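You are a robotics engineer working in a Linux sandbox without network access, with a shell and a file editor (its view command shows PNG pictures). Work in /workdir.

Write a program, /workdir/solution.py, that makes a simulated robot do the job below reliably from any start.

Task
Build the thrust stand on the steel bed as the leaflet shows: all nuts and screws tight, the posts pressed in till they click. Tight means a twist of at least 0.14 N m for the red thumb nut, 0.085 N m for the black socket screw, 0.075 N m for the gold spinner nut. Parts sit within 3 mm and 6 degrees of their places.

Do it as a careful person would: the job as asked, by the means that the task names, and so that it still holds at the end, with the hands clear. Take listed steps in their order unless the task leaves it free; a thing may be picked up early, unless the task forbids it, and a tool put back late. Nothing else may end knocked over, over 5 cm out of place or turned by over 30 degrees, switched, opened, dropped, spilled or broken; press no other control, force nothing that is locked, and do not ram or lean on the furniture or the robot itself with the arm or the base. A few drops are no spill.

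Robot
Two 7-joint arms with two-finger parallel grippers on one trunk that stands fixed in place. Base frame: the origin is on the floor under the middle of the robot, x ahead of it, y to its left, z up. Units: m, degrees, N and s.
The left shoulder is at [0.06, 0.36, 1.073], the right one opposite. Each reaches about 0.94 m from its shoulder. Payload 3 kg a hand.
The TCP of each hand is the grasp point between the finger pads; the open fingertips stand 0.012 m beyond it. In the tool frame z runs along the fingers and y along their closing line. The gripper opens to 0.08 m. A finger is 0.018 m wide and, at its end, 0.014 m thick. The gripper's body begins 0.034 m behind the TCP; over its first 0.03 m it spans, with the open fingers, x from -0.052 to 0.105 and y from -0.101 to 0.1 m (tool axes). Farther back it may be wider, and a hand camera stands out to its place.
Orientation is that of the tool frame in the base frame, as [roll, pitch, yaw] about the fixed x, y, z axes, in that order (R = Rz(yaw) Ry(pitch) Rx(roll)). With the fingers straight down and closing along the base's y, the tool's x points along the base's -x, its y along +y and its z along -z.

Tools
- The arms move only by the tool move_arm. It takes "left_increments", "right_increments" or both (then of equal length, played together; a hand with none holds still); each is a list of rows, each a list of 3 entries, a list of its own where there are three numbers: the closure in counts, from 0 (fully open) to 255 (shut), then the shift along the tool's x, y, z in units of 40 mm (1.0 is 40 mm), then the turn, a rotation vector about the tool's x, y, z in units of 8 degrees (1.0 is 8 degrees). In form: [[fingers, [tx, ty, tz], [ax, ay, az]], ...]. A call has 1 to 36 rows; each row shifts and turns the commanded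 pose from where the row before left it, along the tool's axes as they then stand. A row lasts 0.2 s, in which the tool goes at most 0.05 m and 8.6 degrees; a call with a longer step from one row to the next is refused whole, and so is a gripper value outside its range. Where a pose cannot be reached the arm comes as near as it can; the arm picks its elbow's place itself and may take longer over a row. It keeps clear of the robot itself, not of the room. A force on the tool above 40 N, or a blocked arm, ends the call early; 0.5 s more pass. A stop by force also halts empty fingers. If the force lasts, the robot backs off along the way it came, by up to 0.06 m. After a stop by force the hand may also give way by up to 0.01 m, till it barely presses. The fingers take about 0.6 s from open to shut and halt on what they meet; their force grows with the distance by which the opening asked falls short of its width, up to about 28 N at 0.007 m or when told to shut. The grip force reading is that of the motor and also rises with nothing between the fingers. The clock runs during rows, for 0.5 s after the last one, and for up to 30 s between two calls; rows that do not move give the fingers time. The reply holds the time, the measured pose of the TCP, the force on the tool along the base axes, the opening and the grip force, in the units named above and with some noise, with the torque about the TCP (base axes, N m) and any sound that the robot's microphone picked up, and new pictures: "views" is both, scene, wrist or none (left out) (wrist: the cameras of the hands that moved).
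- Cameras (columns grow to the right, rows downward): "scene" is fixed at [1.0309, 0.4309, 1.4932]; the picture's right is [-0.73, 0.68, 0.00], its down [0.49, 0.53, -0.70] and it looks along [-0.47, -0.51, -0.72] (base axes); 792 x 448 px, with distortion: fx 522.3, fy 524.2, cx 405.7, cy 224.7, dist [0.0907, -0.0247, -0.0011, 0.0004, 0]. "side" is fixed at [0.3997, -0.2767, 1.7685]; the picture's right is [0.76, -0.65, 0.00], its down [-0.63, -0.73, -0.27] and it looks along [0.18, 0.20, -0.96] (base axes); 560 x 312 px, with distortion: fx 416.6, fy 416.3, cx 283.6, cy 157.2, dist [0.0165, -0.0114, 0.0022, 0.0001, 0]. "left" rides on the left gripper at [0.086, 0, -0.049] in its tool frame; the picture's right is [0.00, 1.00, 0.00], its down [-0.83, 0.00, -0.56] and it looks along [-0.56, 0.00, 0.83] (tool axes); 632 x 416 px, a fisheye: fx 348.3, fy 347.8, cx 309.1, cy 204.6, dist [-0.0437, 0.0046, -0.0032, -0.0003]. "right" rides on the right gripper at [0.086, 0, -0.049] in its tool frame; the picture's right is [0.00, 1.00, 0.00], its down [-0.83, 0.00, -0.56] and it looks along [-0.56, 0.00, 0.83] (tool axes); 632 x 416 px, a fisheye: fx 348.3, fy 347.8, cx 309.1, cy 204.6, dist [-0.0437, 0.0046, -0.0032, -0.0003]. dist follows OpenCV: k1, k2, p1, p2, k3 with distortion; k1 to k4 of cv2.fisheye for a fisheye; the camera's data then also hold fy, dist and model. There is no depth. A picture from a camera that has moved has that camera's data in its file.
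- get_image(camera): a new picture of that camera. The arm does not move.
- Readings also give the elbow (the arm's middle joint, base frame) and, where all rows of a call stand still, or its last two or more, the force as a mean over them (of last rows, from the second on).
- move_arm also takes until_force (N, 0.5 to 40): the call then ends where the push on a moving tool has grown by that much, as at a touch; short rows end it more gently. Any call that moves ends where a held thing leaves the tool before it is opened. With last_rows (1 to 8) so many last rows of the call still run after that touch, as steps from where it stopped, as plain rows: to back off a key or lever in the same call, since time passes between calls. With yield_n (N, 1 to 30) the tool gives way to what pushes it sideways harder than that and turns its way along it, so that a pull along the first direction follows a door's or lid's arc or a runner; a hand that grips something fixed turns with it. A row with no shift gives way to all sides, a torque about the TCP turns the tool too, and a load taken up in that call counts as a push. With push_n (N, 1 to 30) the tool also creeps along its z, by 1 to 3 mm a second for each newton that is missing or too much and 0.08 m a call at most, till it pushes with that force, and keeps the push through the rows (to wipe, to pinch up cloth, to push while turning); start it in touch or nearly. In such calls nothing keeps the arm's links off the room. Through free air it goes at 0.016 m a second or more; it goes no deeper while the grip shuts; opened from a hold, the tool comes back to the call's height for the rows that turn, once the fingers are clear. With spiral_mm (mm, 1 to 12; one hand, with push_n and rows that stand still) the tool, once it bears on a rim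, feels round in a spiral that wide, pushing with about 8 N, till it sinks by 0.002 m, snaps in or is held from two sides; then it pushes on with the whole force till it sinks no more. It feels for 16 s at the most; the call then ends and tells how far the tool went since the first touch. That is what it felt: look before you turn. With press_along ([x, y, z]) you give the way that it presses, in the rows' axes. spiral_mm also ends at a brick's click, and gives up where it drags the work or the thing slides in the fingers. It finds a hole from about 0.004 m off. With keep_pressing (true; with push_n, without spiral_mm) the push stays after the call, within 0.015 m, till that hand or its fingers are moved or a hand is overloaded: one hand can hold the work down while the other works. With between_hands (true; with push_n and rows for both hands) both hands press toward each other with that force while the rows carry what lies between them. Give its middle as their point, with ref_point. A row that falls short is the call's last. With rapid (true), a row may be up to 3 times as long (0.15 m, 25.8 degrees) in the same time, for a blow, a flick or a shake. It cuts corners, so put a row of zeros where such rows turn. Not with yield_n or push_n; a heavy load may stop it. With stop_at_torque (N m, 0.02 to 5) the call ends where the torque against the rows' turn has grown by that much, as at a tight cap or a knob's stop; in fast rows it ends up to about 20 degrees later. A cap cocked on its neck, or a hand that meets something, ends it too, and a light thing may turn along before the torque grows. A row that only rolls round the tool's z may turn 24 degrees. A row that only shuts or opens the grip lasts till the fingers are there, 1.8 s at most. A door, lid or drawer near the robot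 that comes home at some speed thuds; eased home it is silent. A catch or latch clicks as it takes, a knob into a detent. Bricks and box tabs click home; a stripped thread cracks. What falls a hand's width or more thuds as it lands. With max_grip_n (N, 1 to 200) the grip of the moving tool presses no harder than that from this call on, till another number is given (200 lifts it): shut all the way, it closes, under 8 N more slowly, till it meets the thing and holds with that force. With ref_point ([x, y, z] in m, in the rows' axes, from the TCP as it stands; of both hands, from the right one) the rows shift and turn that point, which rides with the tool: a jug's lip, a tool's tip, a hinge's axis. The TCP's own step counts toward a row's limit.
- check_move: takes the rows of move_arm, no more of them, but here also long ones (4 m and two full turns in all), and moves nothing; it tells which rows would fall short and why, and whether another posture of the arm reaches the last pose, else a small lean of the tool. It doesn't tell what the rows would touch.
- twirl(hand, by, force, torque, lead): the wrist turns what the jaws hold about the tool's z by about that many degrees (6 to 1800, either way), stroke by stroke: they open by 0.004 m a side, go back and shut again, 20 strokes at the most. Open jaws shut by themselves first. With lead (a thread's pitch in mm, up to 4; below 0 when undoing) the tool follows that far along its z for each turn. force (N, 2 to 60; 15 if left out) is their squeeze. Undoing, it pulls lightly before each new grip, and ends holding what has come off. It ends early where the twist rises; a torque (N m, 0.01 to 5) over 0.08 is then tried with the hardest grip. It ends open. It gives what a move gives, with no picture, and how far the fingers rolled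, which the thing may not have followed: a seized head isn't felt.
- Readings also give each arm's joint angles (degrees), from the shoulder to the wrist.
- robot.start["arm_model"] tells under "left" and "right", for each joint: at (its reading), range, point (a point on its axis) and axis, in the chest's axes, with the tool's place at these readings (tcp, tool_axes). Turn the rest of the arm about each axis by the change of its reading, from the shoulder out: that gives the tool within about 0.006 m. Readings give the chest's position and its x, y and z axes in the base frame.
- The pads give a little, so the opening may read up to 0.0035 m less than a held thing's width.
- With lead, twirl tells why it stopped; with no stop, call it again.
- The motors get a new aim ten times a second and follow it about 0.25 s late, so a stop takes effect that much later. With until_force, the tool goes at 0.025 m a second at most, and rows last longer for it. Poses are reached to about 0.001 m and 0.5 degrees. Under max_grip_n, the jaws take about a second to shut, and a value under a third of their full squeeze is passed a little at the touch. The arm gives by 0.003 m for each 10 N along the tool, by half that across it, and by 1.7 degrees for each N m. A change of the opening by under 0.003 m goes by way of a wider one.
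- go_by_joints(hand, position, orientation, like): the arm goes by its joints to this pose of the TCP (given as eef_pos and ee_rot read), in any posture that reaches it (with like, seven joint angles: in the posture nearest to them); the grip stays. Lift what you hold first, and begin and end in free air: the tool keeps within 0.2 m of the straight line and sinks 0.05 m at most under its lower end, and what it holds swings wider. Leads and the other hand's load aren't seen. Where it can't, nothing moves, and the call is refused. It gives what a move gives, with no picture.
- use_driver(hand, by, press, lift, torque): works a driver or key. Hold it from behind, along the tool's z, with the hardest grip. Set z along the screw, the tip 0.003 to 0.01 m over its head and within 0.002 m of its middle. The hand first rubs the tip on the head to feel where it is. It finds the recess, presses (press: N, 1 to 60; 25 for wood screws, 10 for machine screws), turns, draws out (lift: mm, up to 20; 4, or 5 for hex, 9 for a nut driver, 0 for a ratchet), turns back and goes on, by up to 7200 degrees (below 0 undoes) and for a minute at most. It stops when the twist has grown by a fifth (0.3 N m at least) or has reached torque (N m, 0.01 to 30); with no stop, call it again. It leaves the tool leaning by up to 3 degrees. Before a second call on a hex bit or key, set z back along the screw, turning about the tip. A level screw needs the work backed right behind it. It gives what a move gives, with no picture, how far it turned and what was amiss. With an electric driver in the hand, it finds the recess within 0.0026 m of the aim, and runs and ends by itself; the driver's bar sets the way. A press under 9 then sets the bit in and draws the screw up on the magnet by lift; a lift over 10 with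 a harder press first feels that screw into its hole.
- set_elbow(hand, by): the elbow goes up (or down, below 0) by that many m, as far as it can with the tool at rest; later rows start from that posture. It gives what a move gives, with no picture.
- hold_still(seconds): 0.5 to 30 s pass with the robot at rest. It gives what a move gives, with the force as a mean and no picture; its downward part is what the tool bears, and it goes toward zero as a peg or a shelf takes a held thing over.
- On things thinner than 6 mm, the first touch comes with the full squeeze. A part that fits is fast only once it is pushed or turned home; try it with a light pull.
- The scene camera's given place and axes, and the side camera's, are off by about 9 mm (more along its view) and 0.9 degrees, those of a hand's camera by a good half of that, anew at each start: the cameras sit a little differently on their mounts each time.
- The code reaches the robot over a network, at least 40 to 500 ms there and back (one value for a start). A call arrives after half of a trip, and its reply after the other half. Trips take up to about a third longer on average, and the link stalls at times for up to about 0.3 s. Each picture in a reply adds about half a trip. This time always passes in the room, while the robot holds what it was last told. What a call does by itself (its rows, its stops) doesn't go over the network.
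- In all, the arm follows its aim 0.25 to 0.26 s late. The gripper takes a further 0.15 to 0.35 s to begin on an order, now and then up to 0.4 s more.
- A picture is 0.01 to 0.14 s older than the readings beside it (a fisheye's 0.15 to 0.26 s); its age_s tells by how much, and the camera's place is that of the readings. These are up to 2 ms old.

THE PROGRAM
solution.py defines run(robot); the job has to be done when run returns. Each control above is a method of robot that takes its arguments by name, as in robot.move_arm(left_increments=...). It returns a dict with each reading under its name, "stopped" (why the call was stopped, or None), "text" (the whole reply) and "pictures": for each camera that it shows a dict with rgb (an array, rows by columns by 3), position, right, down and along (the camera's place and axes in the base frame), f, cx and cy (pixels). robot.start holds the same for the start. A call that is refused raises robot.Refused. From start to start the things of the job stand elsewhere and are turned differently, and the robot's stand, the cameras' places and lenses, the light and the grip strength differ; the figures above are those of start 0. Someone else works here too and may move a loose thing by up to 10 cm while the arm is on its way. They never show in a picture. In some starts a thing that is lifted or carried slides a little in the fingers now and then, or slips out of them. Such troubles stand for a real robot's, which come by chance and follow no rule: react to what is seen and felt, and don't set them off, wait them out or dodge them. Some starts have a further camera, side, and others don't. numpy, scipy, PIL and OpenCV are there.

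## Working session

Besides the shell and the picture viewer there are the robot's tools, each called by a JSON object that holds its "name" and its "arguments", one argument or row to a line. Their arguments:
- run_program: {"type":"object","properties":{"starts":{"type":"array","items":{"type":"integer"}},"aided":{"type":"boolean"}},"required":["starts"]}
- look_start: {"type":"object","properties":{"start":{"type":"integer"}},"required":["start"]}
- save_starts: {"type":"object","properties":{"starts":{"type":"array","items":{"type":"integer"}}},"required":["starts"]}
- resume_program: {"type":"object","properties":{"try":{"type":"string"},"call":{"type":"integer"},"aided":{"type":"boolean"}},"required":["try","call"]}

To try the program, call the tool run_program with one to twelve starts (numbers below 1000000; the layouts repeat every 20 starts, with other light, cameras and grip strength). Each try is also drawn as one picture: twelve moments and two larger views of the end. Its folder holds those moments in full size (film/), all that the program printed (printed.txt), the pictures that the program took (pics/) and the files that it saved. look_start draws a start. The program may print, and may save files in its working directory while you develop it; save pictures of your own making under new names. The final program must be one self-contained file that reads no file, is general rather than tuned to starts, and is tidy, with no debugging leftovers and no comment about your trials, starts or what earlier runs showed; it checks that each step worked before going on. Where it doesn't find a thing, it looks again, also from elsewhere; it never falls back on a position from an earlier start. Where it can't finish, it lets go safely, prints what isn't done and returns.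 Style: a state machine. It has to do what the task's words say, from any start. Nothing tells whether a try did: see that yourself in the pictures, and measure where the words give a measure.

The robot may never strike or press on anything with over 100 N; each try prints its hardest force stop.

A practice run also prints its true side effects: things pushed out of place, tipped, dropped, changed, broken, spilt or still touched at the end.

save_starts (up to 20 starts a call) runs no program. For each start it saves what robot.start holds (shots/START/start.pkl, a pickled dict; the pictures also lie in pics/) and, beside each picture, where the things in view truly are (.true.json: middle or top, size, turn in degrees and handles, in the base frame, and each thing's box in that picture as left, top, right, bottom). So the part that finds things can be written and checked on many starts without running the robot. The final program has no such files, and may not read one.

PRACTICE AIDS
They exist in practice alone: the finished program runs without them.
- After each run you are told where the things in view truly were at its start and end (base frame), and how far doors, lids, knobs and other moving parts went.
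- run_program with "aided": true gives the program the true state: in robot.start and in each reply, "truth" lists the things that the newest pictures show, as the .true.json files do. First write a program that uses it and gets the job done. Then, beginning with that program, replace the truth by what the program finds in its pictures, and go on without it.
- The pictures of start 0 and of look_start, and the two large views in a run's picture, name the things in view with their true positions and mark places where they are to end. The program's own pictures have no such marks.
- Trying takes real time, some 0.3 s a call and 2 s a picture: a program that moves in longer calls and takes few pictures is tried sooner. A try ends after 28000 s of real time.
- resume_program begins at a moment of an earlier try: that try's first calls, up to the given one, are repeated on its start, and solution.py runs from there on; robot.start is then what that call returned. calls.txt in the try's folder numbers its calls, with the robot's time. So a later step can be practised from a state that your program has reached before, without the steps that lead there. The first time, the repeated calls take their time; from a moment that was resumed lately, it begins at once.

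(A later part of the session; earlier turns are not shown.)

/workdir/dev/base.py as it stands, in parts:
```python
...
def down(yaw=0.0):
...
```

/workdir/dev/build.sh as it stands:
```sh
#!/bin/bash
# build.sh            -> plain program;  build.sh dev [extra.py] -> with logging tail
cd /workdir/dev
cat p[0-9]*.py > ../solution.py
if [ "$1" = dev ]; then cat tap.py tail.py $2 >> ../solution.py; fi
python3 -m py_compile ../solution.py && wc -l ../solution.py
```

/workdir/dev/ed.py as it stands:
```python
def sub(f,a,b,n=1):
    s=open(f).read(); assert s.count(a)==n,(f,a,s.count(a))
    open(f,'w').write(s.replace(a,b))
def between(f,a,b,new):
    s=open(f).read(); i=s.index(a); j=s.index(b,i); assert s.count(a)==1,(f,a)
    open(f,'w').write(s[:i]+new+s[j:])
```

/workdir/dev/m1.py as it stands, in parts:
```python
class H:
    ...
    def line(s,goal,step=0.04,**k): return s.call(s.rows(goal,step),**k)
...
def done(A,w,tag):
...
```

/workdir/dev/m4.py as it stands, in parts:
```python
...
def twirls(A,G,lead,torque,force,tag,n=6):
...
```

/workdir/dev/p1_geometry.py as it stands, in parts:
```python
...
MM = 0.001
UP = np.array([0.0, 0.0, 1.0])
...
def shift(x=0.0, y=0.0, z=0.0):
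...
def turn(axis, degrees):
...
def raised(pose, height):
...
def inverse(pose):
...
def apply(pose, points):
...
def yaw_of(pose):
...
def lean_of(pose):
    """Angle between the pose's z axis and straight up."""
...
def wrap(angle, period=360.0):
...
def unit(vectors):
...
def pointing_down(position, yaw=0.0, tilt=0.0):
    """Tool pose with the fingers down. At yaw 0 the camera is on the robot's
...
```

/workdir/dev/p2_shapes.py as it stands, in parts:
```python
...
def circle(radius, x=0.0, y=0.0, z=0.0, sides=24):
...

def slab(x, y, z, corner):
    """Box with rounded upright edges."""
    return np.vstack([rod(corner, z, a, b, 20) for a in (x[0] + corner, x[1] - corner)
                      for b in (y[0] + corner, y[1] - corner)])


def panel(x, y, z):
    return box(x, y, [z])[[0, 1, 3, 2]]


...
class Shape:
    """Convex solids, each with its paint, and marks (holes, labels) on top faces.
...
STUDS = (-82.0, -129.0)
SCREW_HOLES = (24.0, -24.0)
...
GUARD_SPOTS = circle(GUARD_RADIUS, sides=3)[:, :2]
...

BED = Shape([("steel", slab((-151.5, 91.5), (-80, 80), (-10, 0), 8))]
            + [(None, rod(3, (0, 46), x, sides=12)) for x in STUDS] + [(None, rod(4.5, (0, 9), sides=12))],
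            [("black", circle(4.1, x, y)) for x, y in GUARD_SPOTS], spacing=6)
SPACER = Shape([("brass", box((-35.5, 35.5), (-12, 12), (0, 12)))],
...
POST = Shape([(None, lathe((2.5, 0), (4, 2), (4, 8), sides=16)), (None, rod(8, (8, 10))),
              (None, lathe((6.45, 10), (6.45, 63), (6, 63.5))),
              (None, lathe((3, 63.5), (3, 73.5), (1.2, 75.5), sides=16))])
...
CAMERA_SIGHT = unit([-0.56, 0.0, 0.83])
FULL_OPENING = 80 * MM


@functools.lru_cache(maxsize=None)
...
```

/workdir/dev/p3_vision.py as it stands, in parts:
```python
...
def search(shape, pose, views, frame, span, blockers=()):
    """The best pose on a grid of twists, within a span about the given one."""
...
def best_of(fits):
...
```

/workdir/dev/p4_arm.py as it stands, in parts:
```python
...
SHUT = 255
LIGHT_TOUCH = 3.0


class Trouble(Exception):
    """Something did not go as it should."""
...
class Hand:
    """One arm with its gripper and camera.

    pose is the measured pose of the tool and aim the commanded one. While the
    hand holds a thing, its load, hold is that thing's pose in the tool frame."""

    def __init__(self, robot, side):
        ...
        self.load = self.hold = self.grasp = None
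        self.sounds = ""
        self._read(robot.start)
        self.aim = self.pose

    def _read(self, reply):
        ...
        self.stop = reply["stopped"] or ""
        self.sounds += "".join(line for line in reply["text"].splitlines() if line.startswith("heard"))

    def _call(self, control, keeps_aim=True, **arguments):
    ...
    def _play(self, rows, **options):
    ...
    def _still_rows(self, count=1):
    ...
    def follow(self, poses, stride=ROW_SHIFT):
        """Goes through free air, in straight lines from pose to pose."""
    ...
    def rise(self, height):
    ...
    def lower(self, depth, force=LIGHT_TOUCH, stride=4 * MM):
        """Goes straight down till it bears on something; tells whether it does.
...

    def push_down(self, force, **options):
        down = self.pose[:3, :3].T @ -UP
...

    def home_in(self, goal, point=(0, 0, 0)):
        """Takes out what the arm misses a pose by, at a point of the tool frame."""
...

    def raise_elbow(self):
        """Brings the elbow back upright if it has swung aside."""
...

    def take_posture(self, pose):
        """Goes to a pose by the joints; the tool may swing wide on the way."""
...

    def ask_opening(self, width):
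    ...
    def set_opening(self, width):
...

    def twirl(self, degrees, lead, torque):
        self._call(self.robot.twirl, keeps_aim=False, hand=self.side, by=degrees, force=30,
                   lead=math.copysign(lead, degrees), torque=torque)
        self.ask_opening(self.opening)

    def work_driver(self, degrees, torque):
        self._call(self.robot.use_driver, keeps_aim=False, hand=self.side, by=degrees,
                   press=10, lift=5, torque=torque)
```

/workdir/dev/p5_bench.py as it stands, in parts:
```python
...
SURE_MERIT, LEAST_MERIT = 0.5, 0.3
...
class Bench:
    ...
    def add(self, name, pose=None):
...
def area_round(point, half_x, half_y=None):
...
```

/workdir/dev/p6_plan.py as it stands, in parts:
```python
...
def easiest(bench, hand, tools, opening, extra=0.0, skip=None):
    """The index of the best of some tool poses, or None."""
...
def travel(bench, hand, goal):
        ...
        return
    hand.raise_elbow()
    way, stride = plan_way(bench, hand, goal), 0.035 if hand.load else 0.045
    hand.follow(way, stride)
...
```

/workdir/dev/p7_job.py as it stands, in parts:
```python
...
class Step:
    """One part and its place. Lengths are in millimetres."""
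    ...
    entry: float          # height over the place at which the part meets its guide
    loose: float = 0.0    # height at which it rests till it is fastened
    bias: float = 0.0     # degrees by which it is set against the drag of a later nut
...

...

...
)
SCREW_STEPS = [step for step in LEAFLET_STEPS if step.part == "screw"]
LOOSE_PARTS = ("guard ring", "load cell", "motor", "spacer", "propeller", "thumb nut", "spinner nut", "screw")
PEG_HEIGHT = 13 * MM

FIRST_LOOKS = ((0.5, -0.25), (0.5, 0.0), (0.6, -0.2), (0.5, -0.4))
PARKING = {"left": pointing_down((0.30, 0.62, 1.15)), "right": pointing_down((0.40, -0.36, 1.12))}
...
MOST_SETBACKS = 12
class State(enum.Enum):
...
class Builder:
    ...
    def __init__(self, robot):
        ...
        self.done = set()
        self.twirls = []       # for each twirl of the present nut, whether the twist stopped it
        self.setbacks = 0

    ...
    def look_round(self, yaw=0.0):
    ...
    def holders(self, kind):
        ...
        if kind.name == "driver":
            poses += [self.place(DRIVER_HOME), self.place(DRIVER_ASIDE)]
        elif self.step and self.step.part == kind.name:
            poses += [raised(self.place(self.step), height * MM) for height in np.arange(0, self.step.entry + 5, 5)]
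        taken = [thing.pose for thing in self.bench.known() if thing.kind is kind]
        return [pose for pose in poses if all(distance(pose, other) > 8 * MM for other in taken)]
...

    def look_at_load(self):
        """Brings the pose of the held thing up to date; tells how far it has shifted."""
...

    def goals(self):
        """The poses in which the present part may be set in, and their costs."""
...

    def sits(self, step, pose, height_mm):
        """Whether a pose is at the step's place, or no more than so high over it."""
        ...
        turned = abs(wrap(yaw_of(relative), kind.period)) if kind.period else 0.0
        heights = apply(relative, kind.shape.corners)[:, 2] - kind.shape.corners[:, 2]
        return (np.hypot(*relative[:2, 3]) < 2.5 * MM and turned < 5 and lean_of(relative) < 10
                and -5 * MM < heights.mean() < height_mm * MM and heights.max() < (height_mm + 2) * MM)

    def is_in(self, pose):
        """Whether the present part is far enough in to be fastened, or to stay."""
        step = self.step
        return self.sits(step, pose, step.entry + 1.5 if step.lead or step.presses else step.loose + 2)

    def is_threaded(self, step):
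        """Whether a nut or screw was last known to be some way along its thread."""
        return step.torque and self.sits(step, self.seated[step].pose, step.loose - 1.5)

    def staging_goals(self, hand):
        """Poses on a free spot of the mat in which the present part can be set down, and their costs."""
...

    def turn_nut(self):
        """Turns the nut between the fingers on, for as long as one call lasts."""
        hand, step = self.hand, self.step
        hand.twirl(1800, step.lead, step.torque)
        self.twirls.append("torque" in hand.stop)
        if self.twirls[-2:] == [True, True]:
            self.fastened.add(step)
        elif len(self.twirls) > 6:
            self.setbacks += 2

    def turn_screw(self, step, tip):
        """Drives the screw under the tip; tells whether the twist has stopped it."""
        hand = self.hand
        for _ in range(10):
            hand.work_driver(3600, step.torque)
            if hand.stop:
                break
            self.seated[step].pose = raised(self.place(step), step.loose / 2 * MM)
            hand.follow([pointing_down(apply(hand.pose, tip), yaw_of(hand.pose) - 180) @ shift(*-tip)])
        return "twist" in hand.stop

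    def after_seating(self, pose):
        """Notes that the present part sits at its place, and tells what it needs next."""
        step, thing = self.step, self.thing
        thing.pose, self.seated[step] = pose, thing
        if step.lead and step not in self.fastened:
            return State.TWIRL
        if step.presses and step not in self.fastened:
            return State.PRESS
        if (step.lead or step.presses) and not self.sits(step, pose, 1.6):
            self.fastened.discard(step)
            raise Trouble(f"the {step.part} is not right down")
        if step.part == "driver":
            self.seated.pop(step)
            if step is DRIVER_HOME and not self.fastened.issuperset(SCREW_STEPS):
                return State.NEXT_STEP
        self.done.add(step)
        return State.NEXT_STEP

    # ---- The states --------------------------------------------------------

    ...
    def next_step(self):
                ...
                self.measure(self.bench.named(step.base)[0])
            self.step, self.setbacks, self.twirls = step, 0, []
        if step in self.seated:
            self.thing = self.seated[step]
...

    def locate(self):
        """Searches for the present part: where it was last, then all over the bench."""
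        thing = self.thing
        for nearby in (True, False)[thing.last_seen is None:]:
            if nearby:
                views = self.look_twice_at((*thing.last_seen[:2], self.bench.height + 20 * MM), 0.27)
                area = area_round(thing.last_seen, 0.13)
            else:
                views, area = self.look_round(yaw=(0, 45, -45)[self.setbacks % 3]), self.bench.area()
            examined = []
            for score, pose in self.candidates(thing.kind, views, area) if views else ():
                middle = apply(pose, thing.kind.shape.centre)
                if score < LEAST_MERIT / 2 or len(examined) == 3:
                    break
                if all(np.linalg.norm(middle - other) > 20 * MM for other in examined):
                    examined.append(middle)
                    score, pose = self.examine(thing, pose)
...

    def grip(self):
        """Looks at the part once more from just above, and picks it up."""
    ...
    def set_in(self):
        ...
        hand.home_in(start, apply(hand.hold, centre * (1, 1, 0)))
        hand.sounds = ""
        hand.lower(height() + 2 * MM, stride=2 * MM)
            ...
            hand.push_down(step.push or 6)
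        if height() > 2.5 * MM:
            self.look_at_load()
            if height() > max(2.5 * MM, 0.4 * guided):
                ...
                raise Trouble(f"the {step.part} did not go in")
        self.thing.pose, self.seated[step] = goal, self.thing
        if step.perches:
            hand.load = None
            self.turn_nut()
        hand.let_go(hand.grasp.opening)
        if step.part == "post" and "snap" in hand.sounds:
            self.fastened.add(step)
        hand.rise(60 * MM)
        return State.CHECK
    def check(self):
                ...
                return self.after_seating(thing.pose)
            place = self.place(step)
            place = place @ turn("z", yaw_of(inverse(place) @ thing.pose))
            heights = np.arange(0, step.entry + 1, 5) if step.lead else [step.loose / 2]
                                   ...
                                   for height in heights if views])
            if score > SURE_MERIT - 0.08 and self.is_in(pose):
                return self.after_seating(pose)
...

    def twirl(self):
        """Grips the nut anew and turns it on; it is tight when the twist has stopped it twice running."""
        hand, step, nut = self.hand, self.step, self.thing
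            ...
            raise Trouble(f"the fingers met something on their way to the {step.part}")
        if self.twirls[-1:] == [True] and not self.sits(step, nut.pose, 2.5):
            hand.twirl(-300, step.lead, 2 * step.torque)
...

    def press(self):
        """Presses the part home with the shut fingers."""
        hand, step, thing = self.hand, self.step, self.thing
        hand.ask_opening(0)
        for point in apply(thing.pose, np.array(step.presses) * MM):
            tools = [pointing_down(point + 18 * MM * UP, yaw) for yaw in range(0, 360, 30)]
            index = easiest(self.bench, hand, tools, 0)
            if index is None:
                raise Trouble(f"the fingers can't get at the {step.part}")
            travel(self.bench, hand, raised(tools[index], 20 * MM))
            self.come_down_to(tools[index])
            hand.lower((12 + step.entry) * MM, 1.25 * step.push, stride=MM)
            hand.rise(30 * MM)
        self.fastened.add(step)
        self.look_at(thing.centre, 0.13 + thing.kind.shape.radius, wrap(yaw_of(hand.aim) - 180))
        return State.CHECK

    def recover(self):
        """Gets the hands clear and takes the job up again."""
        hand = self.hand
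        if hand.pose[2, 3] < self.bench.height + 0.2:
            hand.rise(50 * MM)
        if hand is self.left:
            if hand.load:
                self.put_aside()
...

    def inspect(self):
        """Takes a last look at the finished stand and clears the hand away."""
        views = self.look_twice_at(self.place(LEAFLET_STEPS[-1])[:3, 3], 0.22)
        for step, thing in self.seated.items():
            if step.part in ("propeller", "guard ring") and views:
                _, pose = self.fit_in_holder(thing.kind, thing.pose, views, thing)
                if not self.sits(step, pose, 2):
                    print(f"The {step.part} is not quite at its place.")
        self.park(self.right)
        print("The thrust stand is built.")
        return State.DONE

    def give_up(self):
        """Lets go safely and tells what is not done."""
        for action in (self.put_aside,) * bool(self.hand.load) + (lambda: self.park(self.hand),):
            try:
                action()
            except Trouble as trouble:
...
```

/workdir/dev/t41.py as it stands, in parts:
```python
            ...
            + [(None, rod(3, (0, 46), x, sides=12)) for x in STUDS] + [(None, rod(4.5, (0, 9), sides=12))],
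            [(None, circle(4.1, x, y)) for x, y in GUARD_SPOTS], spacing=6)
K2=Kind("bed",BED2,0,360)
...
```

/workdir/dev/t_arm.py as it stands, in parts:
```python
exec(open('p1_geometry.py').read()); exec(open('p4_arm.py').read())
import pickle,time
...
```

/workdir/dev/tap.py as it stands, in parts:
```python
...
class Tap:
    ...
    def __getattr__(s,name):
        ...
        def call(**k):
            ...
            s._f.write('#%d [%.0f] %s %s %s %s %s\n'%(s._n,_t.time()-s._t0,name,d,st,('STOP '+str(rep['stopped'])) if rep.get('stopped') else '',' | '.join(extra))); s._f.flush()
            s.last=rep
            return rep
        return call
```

```bash
cd /workdir/dev; cat > e15.py <<'E'
from ed import *
# shapes
sub('p2_shapes.py','''BED = Shape([("steel", slab((-151.5, 91.5), (-80, 80), (-10, 0), 8))]
''','''# The bed's lower edges are lost in its shadow; drawn set back, they count as hidden.
BED = Shape([("steel", np.vstack([slab((-151.5, 91.5), (-80, 80), 0, 8), slab((-136, 76), (-65, 65), -10, 8)]))]
''')
sub('p2_shapes.py','[("black", circle(4.1, x, y))','[(None, circle(4.1, x, y))')
between('p2_shapes.py','def slab(','def panel(','''def slab(x, y, z, corner):
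    """Level rectangle with rounded corners."""
    return np.vstack([circle(corner, a, b, z, 20) for a in (x[0] + corner, x[1] - corner)
                      for b in (y[0] + corner, y[1] - corner)])


''')
# arm
between('p4_arm.py','    def raise_elbow(self):','    def take_posture','')
sub('p6_plan.py','    hand.raise_elbow()\n','',2)
sub('p4_arm.py','''        self.sounds = ""
''','''        self.clicks = 0
''')
sub('p4_arm.py','''        self.sounds += "".join(line for line in reply["text"].splitlines() if line.startswith("heard"))
''','''        heard = "".join(line for line in reply["text"].splitlines() if line.startswith("heard"))
        self.clicks += heard.count("snap") - heard.count("pop")
''')
sub('p4_arm.py','''    hand holds a thing, its load, hold is that thing's pose in the tool frame."""''',
'''    hand holds a thing, its load, hold is that thing's pose in the tool frame.
    clicks counts the catches heard to snap in, less those heard to pop out."""''')
between('p4_arm.py','    def push_down(self','    def home_in','''    def push_down(self, force, inward=0.0, **options):
        """Pushes with a force; the push may slant toward the shoulder."""
        way = inward * unit((self.arm.points[0] - self.pose[:3, 3]) * (1, 1, 0)) - UP
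        self._play(self._still_rows(4), keeps_aim=False, push_n=force,
                   press_along=(self.pose[:3, :3].T @ unit(way)).tolist(), **options)

''')
between('p4_arm.py','    def twirl(self','    def work_driver','''    def twirl(self, degrees, lead, torque):
        """Turns what is between the fingers; tells by how much."""
        reply = self._call(self.robot.twirl, keeps_aim=False, hand=self.side, by=degrees, force=30,
                           lead=math.copysign(lead, degrees), torque=torque)
        self.ask_opening(self.opening)
        return reply["fingers rolled"]

''')
sub('p4_arm.py','LIGHT_TOUCH = 3.0\n','LIGHT_TOUCH = 3.0\nARM_SPLAY = 0.19  # how far the tool strays outward as the arm gives under a push\n')
# job
f='p7_job.py'
between(f,'    loose: float = 0.0','SCREW_STEPS =','''    loose: float = 0.0    # height at which it is let go, before it is fastened
    lean: float = 0.0     # degrees by which it is set leaning
    lead: float = 0.0     # pitch of a nut that the fingers turn
    torque: float = 0.0   # twist that tightens it, with a margin
    push: float = 0.0     # force that presses it home

    @property
    def perches(self):
        """Whether the part would fall off if it were let go before its first turns."""
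        return self.entry - self.loose < 2

    @property
    def thread(self):
        """Degrees by which a nut turns from loose to tight."""
        return 360 * self.loose / self.lead


DRIVER_HOME = Step("driver", "driver stand", (0, 0, 4), 40)
DRIVER_ASIDE = Step("driver", "driver stand", (-92, 0, 3), 11, lean=4)
LEAFLET_STEPS = (
    Step("spacer", "bed", (np.mean(STUDS), 0, 0), 46),
    Step("load cell", "bed", (0, 0, 12), 34),
    *(Step("thumb nut", "bed", (x, 0, 34), 12, loose=6.5, lead=1.0, torque=0.2) for x in STUDS),
    Step("motor", "load cell", (0, 0, 14), 8),
    *(Step("screw", "load cell", (x, 0, 16), 12, loose=5, torque=0.13) for x in sorted(SCREW_HOLES)),
    DRIVER_HOME,
    Step("propeller", "load cell", (0, 0, 48), 14),
    Step("spinner nut", "load cell", (0, 0, 57), 5.5, loose=4.5, lead=0.8, torque=0.12),
    *(Step("post", "bed", (x, y, -8), 8, loose=1.7, push=20) for x, y in GUARD_SPOTS),
    Step("guard ring", "bed", (0, 0, 55.5), 12, loose=4.5),
)
*POST_STEPS, RING_STEP = GUARD_STEPS = LEAFLET_STEPS[-4:]
''')
sub(f,'''PEG_HEIGHT = 13 * MM
''','''PEG_HEIGHT = 13 * MM
SPARE_HOLE_LEAN = 11
''')
sub(f,'''        self.twirls = []       # for each twirl of the present nut, whether the twist stopped it
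''','''        self.turned = 0.0      # degrees by which the present nut has been turned on
''')
sub(f,'''            poses += [self.place(DRIVER_HOME), self.place(DRIVER_ASIDE)]
''','''            poses += self.seats(DRIVER_HOME) + self.seats(DRIVER_ASIDE)
''')
sub(f,'''            poses += [raised(self.place(self.step), height * MM) for height in np.arange(0, self.step.entry + 5, 5)]
''','''            poses += [raised(self.place(self.step), height * MM) for height in np.arange(0, self.step.entry + 5, 5)]
''')
between(f,'    def goals(self):','    def sits(','''    def seats(self, step, yaw=0.0):
        """The ways in which a part that has been set in may have come to rest."""
        place = self.place(step) @ turn("z", yaw)
        if step.lead:
            return [raised(place, height * MM) for height in np.arange(0, step.entry + 1, 5)]
        if step.lean:
            return [place] + [place @ turn("z", side) @ turn("y", SPARE_HOLE_LEAN) @ turn("z", -side)
                              for side in range(0, 360, 30)]
        return [raised(place, step.loose / 3 * MM)]

    def goals(self):
        """The poses in which the present part may be set in, and their costs."""
        step, period = self.step, self.thing.kind.period
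        yaws = np.arange(0, 360, period or 7.5)
        rest = raised(self.place(step), step.loose * MM) @ turn("x", step.lean)
        costs = 10.0 * (np.abs(wrap(yaws)) > 10) * (step.part == "driver")
        return np.array([rest @ turn("z", yaw) for yaw in yaws]), costs

''')
between(f,'        heights = apply(relative, kind.shape.corners)','    def is_threaded','''        heights = apply(relative, kind.shape.corners)[:, 2] - kind.shape.corners[:, 2]
        return (np.hypot(*relative[:2, 3]) < 2.5 * MM and turned < 5 and lean_of(relative) < 10 + 2 * step.lean
                and -5 * MM < heights.mean() < height_mm * MM and heights.max() < (height_mm + 2 + step.lean) * MM)

    def is_in(self, pose):
        """Whether the present part is far enough in to be fastened, or to stay."""
        step = self.step
        return self.sits(step, pose, step.entry + 1.5 if step.lead or step in GUARD_STEPS else step.loose + 2.5)

    def posts_are_fast(self):
        """Whether as many clicks hold as there are posts in the bed."""
        return self.right.clicks + self.left.clicks >= sum(step in self.seated for step in POST_STEPS)

''')
between(f,'    def turn_nut(self):','    # ---- The states','''    def turn_nut(self):
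        """Turns the nut between the fingers on, for as long as one call lasts.
        Fingers that slip round it are asked for less of a margin."""
        hand, step = self.hand, self.step
        slipping = self.turned > 1.4 * step.thread
        self.turned += hand.twirl(1800, step.lead, step.torque * (0.82 if slipping else 1))
        if "rose to the torque" in hand.stop:
            self.fastened.add(step)
        elif slipping or hand.stop:
            self.setbacks += 1.5

    def turn_screw(self, step, tip):
        """Drives the screw under the tip; tells whether the twist has stopped it."""
        hand = self.hand
        for _ in range(12):
            hand.work_driver(3600, step.torque)
            if hand.stop:
                break
            self.seated[step].pose = raised(self.place(step), step.loose / 2 * MM)
            upright = pointing_down(apply(hand.pose, tip), yaw_of(hand.pose) - 180) @ shift(*-tip)
            hand.follow([upright])
            hand.home_in(upright, tip)
        return "twist" in hand.stop

    def feel_in(self, height, guided):
        """Takes the load down its guide; height() tells how far it has yet to go."""
        hand, step = self.hand, self.step
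        hand.lower(height() + 2 * MM, stride=2 * MM)
        if height() > max(guided - 2.5 * MM, 2 * MM):
            hand.push_down(step.push or 7, spiral_mm=min(6, 3 + self.setbacks))
        elif step.push:
            hand.push_down(step.push, ARM_SPLAY)
        before = guided - 0.5 * MM
        while 1.5 * MM < height() < before - 2 * MM:
            before = height()
            hand.push_down(step.push or 6)

    def after_seating(self, pose):
        """Notes that the present part sits at its place, and tells what it needs next."""
        step, thing = self.step, self.thing
        thing.pose, self.seated[step] = pose, thing
        if step.lead:
            slack = 4.5 if self.turned > 0.6 * step.thread else 2
            if not (step in self.fastened and self.sits(step, pose, slack)):
                return State.TWIRL
        if step in GUARD_STEPS and self.setbacks < MOST_SETBACKS - 2:
            if not (self.posts_are_fast() and self.sits(step, pose, 2.5)):
                return State.PRESS
        if step.part == "driver":
            self.seated.pop(step)
            if step is DRIVER_HOME and not self.fastened.issuperset(SCREW_STEPS):
                return State.NEXT_STEP
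        self.done.add(step)
        return State.NEXT_STEP

''')
sub(f,'''            self.step, self.setbacks, self.twirls = step, 0, []
''','''            if step is POST_STEPS[0]:
                self.right.clicks = self.left.clicks = 0
            self.step, self.setbacks = step, 0
''')
between(f,'        hand.sounds = ""','        if height() > 2.5 * MM:\n','''        self.feel_in(height, guided)
''')
sub(f,'''        self.thing.pose, self.seated[step] = goal, self.thing
''','''        self.thing.pose, self.seated[step], self.turned = goal, self.thing, 0.0
''')
sub(f,'''        if step.part == "post" and "snap" in hand.sounds:
            self.fastened.add(step)
''','')
between(f,'''            place = self.place(step)
            place = place @ turn("z", yaw_of(inv''','            if score > SURE_MERIT - 0.08','''            seats = self.seats(step, yaw_of(inverse(self.place(step)) @ thing.pose))
            score, pose = best_of([self.fit_in_holder(thing.kind, seat, views, thing) for seat in seats if views])
''')
sub(f,'''it is tight when the twist has stopped it twice running."""''','''one that has bound too high up is first backed off."""''')
between(f,'        if self.twirls[-1:] == [True]','        self.turn_nut()\n        hand.set_opening(opening)','''        if step in self.fastened:
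            self.fastened.remove(step)
            self.turned += hand.twirl(-300, step.lead, 2 * step.torque)
            self.setbacks += 2
''')
between(f,'    def press(self):','    def recover(self):','''    def press(self):
        """Presses on one post after the other with the shut fingers, through the
        ring if that is on, till all have clicked and the present part is down."""
        hand, thing = self.hand, self.thing
        is_down = self.sits(self.step, thing.pose, 2.5)
        top = POST.height + 4 * MM * (RING_STEP in self.seated)
        hand.ask_opening(0)
        for step in (step for step in reversed(POST_STEPS) if step in self.seated):
            spot = apply(self.place(step), (0, 0, top)) + FINGERTIP_BEYOND * UP
            tools = [pointing_down(spot + 6 * MM * UP, yaw) for yaw in range(0, 360, 30)]
            index = easiest(self.bench, hand, raised(np.array(tools), 12 * MM * (not is_down)), 0)
            if index is None:
                raise Trouble("the fingers can't get at a post")
            travel(self.bench, hand, raised(tools[index], 25 * MM))
            self.come_down_to(raised(tools[index], -3 * MM))
            hand.push_down(min(28, 15 + 2 * self.setbacks), ARM_SPLAY)
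            hand.rise(30 * MM)
            if is_down and self.posts_are_fast():
                break
        self.setbacks += 1
        self.look_at(thing.centre, 0.13 + thing.kind.shape.radius, wrap(yaw_of(hand.aim) - 180))
        return State.CHECK

''')
sub('p2_shapes.py','FULL_OPENING = 80 * MM\n','FULL_OPENING = 80 * MM\nFINGERTIP_BEYOND = 12 * MM\n')
between(f,'    def inspect(self):','    def give_up(self):','''    def inspect(self):
        """Takes a last look at the finished stand and clears the hand away."""
        views = self.look_twice_at(self.place(RING_STEP)[:3, 3], 0.22)
        self.track(views)
        faults = []
        for step, thing in self.seated.items():
            if step.part in ("propeller", "guard ring") and views:
                _, pose = self.fit_in_holder(thing.kind, thing.pose, views, thing)
                if not self.sits(step, pose, 4.5):
                    faults.append(f"the {step.part} is not quite at its place")
        self.park(self.right)
        if not self.posts_are_fast():
            faults.append("a post was not heard to click")
        print("Not done: " + "; ".join(faults) + "." if faults else "The thrust stand is built.")
        return State.DONE

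''')
between(f,'    def locate(self):','    def grip(self):','''    def locate(self):
        """Searches for the present part: where it was last, then all over the bench."""
        thing, bench = self.thing, self.bench
        bench.unseen_height = thing.kind.shape.height + 5 * MM
        try:
            pose = None if thing.last_seen is None else self.search(thing, nearby=True)
            pose = self.search(thing, nearby=False) if pose is None else pose
        finally:
            bench.unseen_height = 0.0
        if pose is None:
            self.setbacks += 2
            raise Trouble(f"the {thing.kind.name} can't be found")
        thing.pose = pose
        return self.after_seating(pose) if self.is_in(pose) else State.NEXT_STEP

''')
sub(f,'''    def look_at_load(self):''','''    def search(self, thing, nearby):
        """The pose of a lost thing, near where it was last or anywhere on the bench, or None."""
        if nearby:
            views = self.look_twice_at((*thing.last_seen[:2], self.bench.height + 20 * MM), 0.27)
            area = area_round(thing.last_seen, 0.13)
        else:
            views, area = self.look_round(yaw=(0, 45, -45)[int(self.setbacks) % 3]), self.bench.area()
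        examined = []
        for score, pose in self.candidates(thing.kind, views, area) if views else ():
            middle = apply(pose, thing.kind.shape.centre)
            if score < LEAST_MERIT / 2 or len(examined) == 3:
                break
            if all(np.linalg.norm(middle - other) > 20 * MM for other in examined):
                examined.append(middle)
                score, pose = self.examine(thing, pose)
                if score > SURE_MERIT - 0.015 * self.setbacks:
                    return pose
        return None

    def look_at_load(self):''')
E
python3 e15.py && ./build.sh && grep -n "presses\|\.bias\|twirls\|sounds" p*.py; grep -n "def set_in" -A32 p7_job.py
```

```text
2060 ../solution.py
p7_job.py:18:    push: float = 0.0     # force that presses it home
641:    def set_in(self):
642-        """Lowers the part on to its guide, feels it in and lets go."""
643-        hand, step, centre = self.hand, self.step, self.thing.kind.shape.centre
644-        goal, guided = self.place(step) @ self.goal, (step.entry - step.loose) * MM
645-        tool = goal @ inverse(hand.hold)
646-        start = raised(tool, guided + 3 * MM)
647-
648-        def height():
649-            return (apply(hand.pose @ hand.hold, centre) - apply(goal, centre))[2]
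650-
651-        hand.follow([raised(tool, hand.aim[2, 3] - tool[2, 3])])
652-        if hand.lower(hand.aim[2, 3] - start[2, 3]) and height() > guided + 5 * MM:
653-            raise Trouble(f"the {step.part} touched something too early")
654-        hand.home_in(start, apply(hand.hold, centre * (1, 1, 0)))
655-        self.feel_in(height, guided)
656-        if height() > 2.5 * MM:
657-            self.look_at_load()
658-            if height() > max(2.5 * MM, 0.4 * guided):
659-                if self.setbacks % 4 == 3 and step.part != "driver":
660-                    hand.rise(guided + 10 * MM)
661-                    self.put_aside()
662-                raise Trouble(f"the {step.part} did not go in")
663-        self.thing.pose, self.seated[step], self.turned = goal, self.thing, 0.0
664-        if step.perches:
665-            hand.load = None
666-            self.turn_nut()
667-        hand.let_go(hand.grasp.opening)
668-        hand.rise(60 * MM)
669-        return State.CHECK
670-
671-    def check(self):
672-        """Sees that the part sits at its place. A screw hardly shows on the
673-        black mount; it has been felt to go in, and the driver will feel it again."""
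```

```bash
cd /workdir/dev; cat > e16.py <<'E'
from ed import *
f='p7_job.py'
sub(f,'def search(self, thing, nearby)','def seek(self, thing, nearby)')
sub(f,'self.search(thing','self.seek(thing',2)
sub(f,'(height_mm + 2 + step.lean) * MM','(height_mm + 2) * MM')
sub(f,'if not self.sits(step, pose, 4.5):\n                    faults','if not self.sits(step, pose, 3):\n                    faults')
sub('tap.py',"            s.last=rep\n","            s.last=rep\n            if name=='twirl' and 'fingers rolled' not in rep:\n                s._f.write('KEYS %s\\n'%list(rep)); print('NO KEY',[k for k in rep if 'roll' in k]); rep['fingers rolled']=float(rep['text'].split('fingers rolled:')[1].split()[0])\n")
E
python3 e16.py
cat > hook_a.py <<'E'
import os as _os,re as _re
_m=_re.search(r'start(\d+)',_os.getcwd()); _S=int(_m.group(1)) if _m else 0
def _hook(b,name,out):
    if CUR['r'].last['clock']>4500: return State.DONE
CUR['hook']=_hook
_CNT={}
def _probe(hand,what,grip):
    k=_CNT[what]=_CNT.get(what,0)+1
    sign=1 if (k==1 and what!='spinner') else -1
    if grip: hand.set_opening(0)
    for i in range(26 if sign<0 else 20):
        rep=hand._play([[255,[0,0,0],[0,0,sign*(i>0)/8]]]+hand._still_rows(7),keeps_aim=False,views='wrist')
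        p=np.array(rep['right_eef_pos']); T=[t for t in rep.get('truth') or [] if what in t['name']]
        t=min(T,key=lambda t:np.hypot(*(np.array(t['centre'])-p)[:2])) if T else {}
        say('PROBE',what,sign,i,'yaw',rep['right_ee_rot'][2],'M',rep['right_moment'],'F',rep['right_contact_force'],'true',t.get('yaw'),'gf',rep['right_finger_force'])
        if abs(rep['right_moment'][2])>0.32: break
    if grip: hand.set_opening(0.03)
if _S in (1001,1009):
    _ot=Hand.twirl; _od=Hand.work_driver
    def _tw(s,d,lead,tq):
        r=_ot(s,d,lead,tq); st=s.stop
        if 'rose to' in st: _probe(s,'thumb' if lead==1.0 else 'spinner',True); s.stop=st
        return r
    def _wd(s,d,tq):
        _od(s,d,tq); st=s.stop
        if 'twist' in st: _probe(s,'screw',False); s.stop=st
    Hand.twirl=_tw; Hand.work_driver=_wd
E
./build.sh dev hook_a.py; cat t9.py | head -50; timeout 550 python3 t9.py 17 2>&1 | tail -30 | cut -c1-200
```

```text
2196 ../solution.py
from world import *
import sys
for s in map(int,sys.argv[1:]) if len(sys.argv)>1 else range(20):
    b=world(s); out=[]; t0=time.time()
    while True:
        w=[st for st in b.agenda if st not in b.done]
        if not w: break
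        b.step=st=w[0]
        spare=[t for t in b.bench.named(st.part) if t not in b.seated.values()]
        if not spare: b.done.add(st); continue
        b.thing=th=spare[0]
        G=plan_grasp(b.bench,b.right,th,*b.goals(),end_on=st.perches)
        o=gs(G,th)
        if G is None:
            if b.driver_is_in_the_way(): b.plan_driver_detour(); out.append('DETOUR'); continue
            for h in (b.right,b.left):
                G2=plan_grasp(b.bench,h,th,*b.staging_goals(h)); o+=' stage-%s:%s'%(h.side,gs(G2,th))
                if G2: break
        out.append('%s %s'%(st.part[:5],o))
        th.pose=b.place(st); b.done.add(st)
        if st.part!='driver': b.seated[st]=th
    print(s,' | '.join(out),'%.0fs'%(time.time()-t0),flush=True)
17 space t0 w71+9 c(0,9.5) | load  t0 w24+16 c(0,4) | thumb t0 w20+16 c(0,4) | thumb t5 w20+16 c(0,4) | motor t10 w32+16 c(0,4) | screw t0 w10+16 c(0,4) | screw t0 w10+16 c(0,4) | drive t0 w23+16 c(0,
```

```bash
cd /workdir/dev; mkdir -p old/v15; cp p*.py hook_a.py old/v15/
```

```text
(no output)
```

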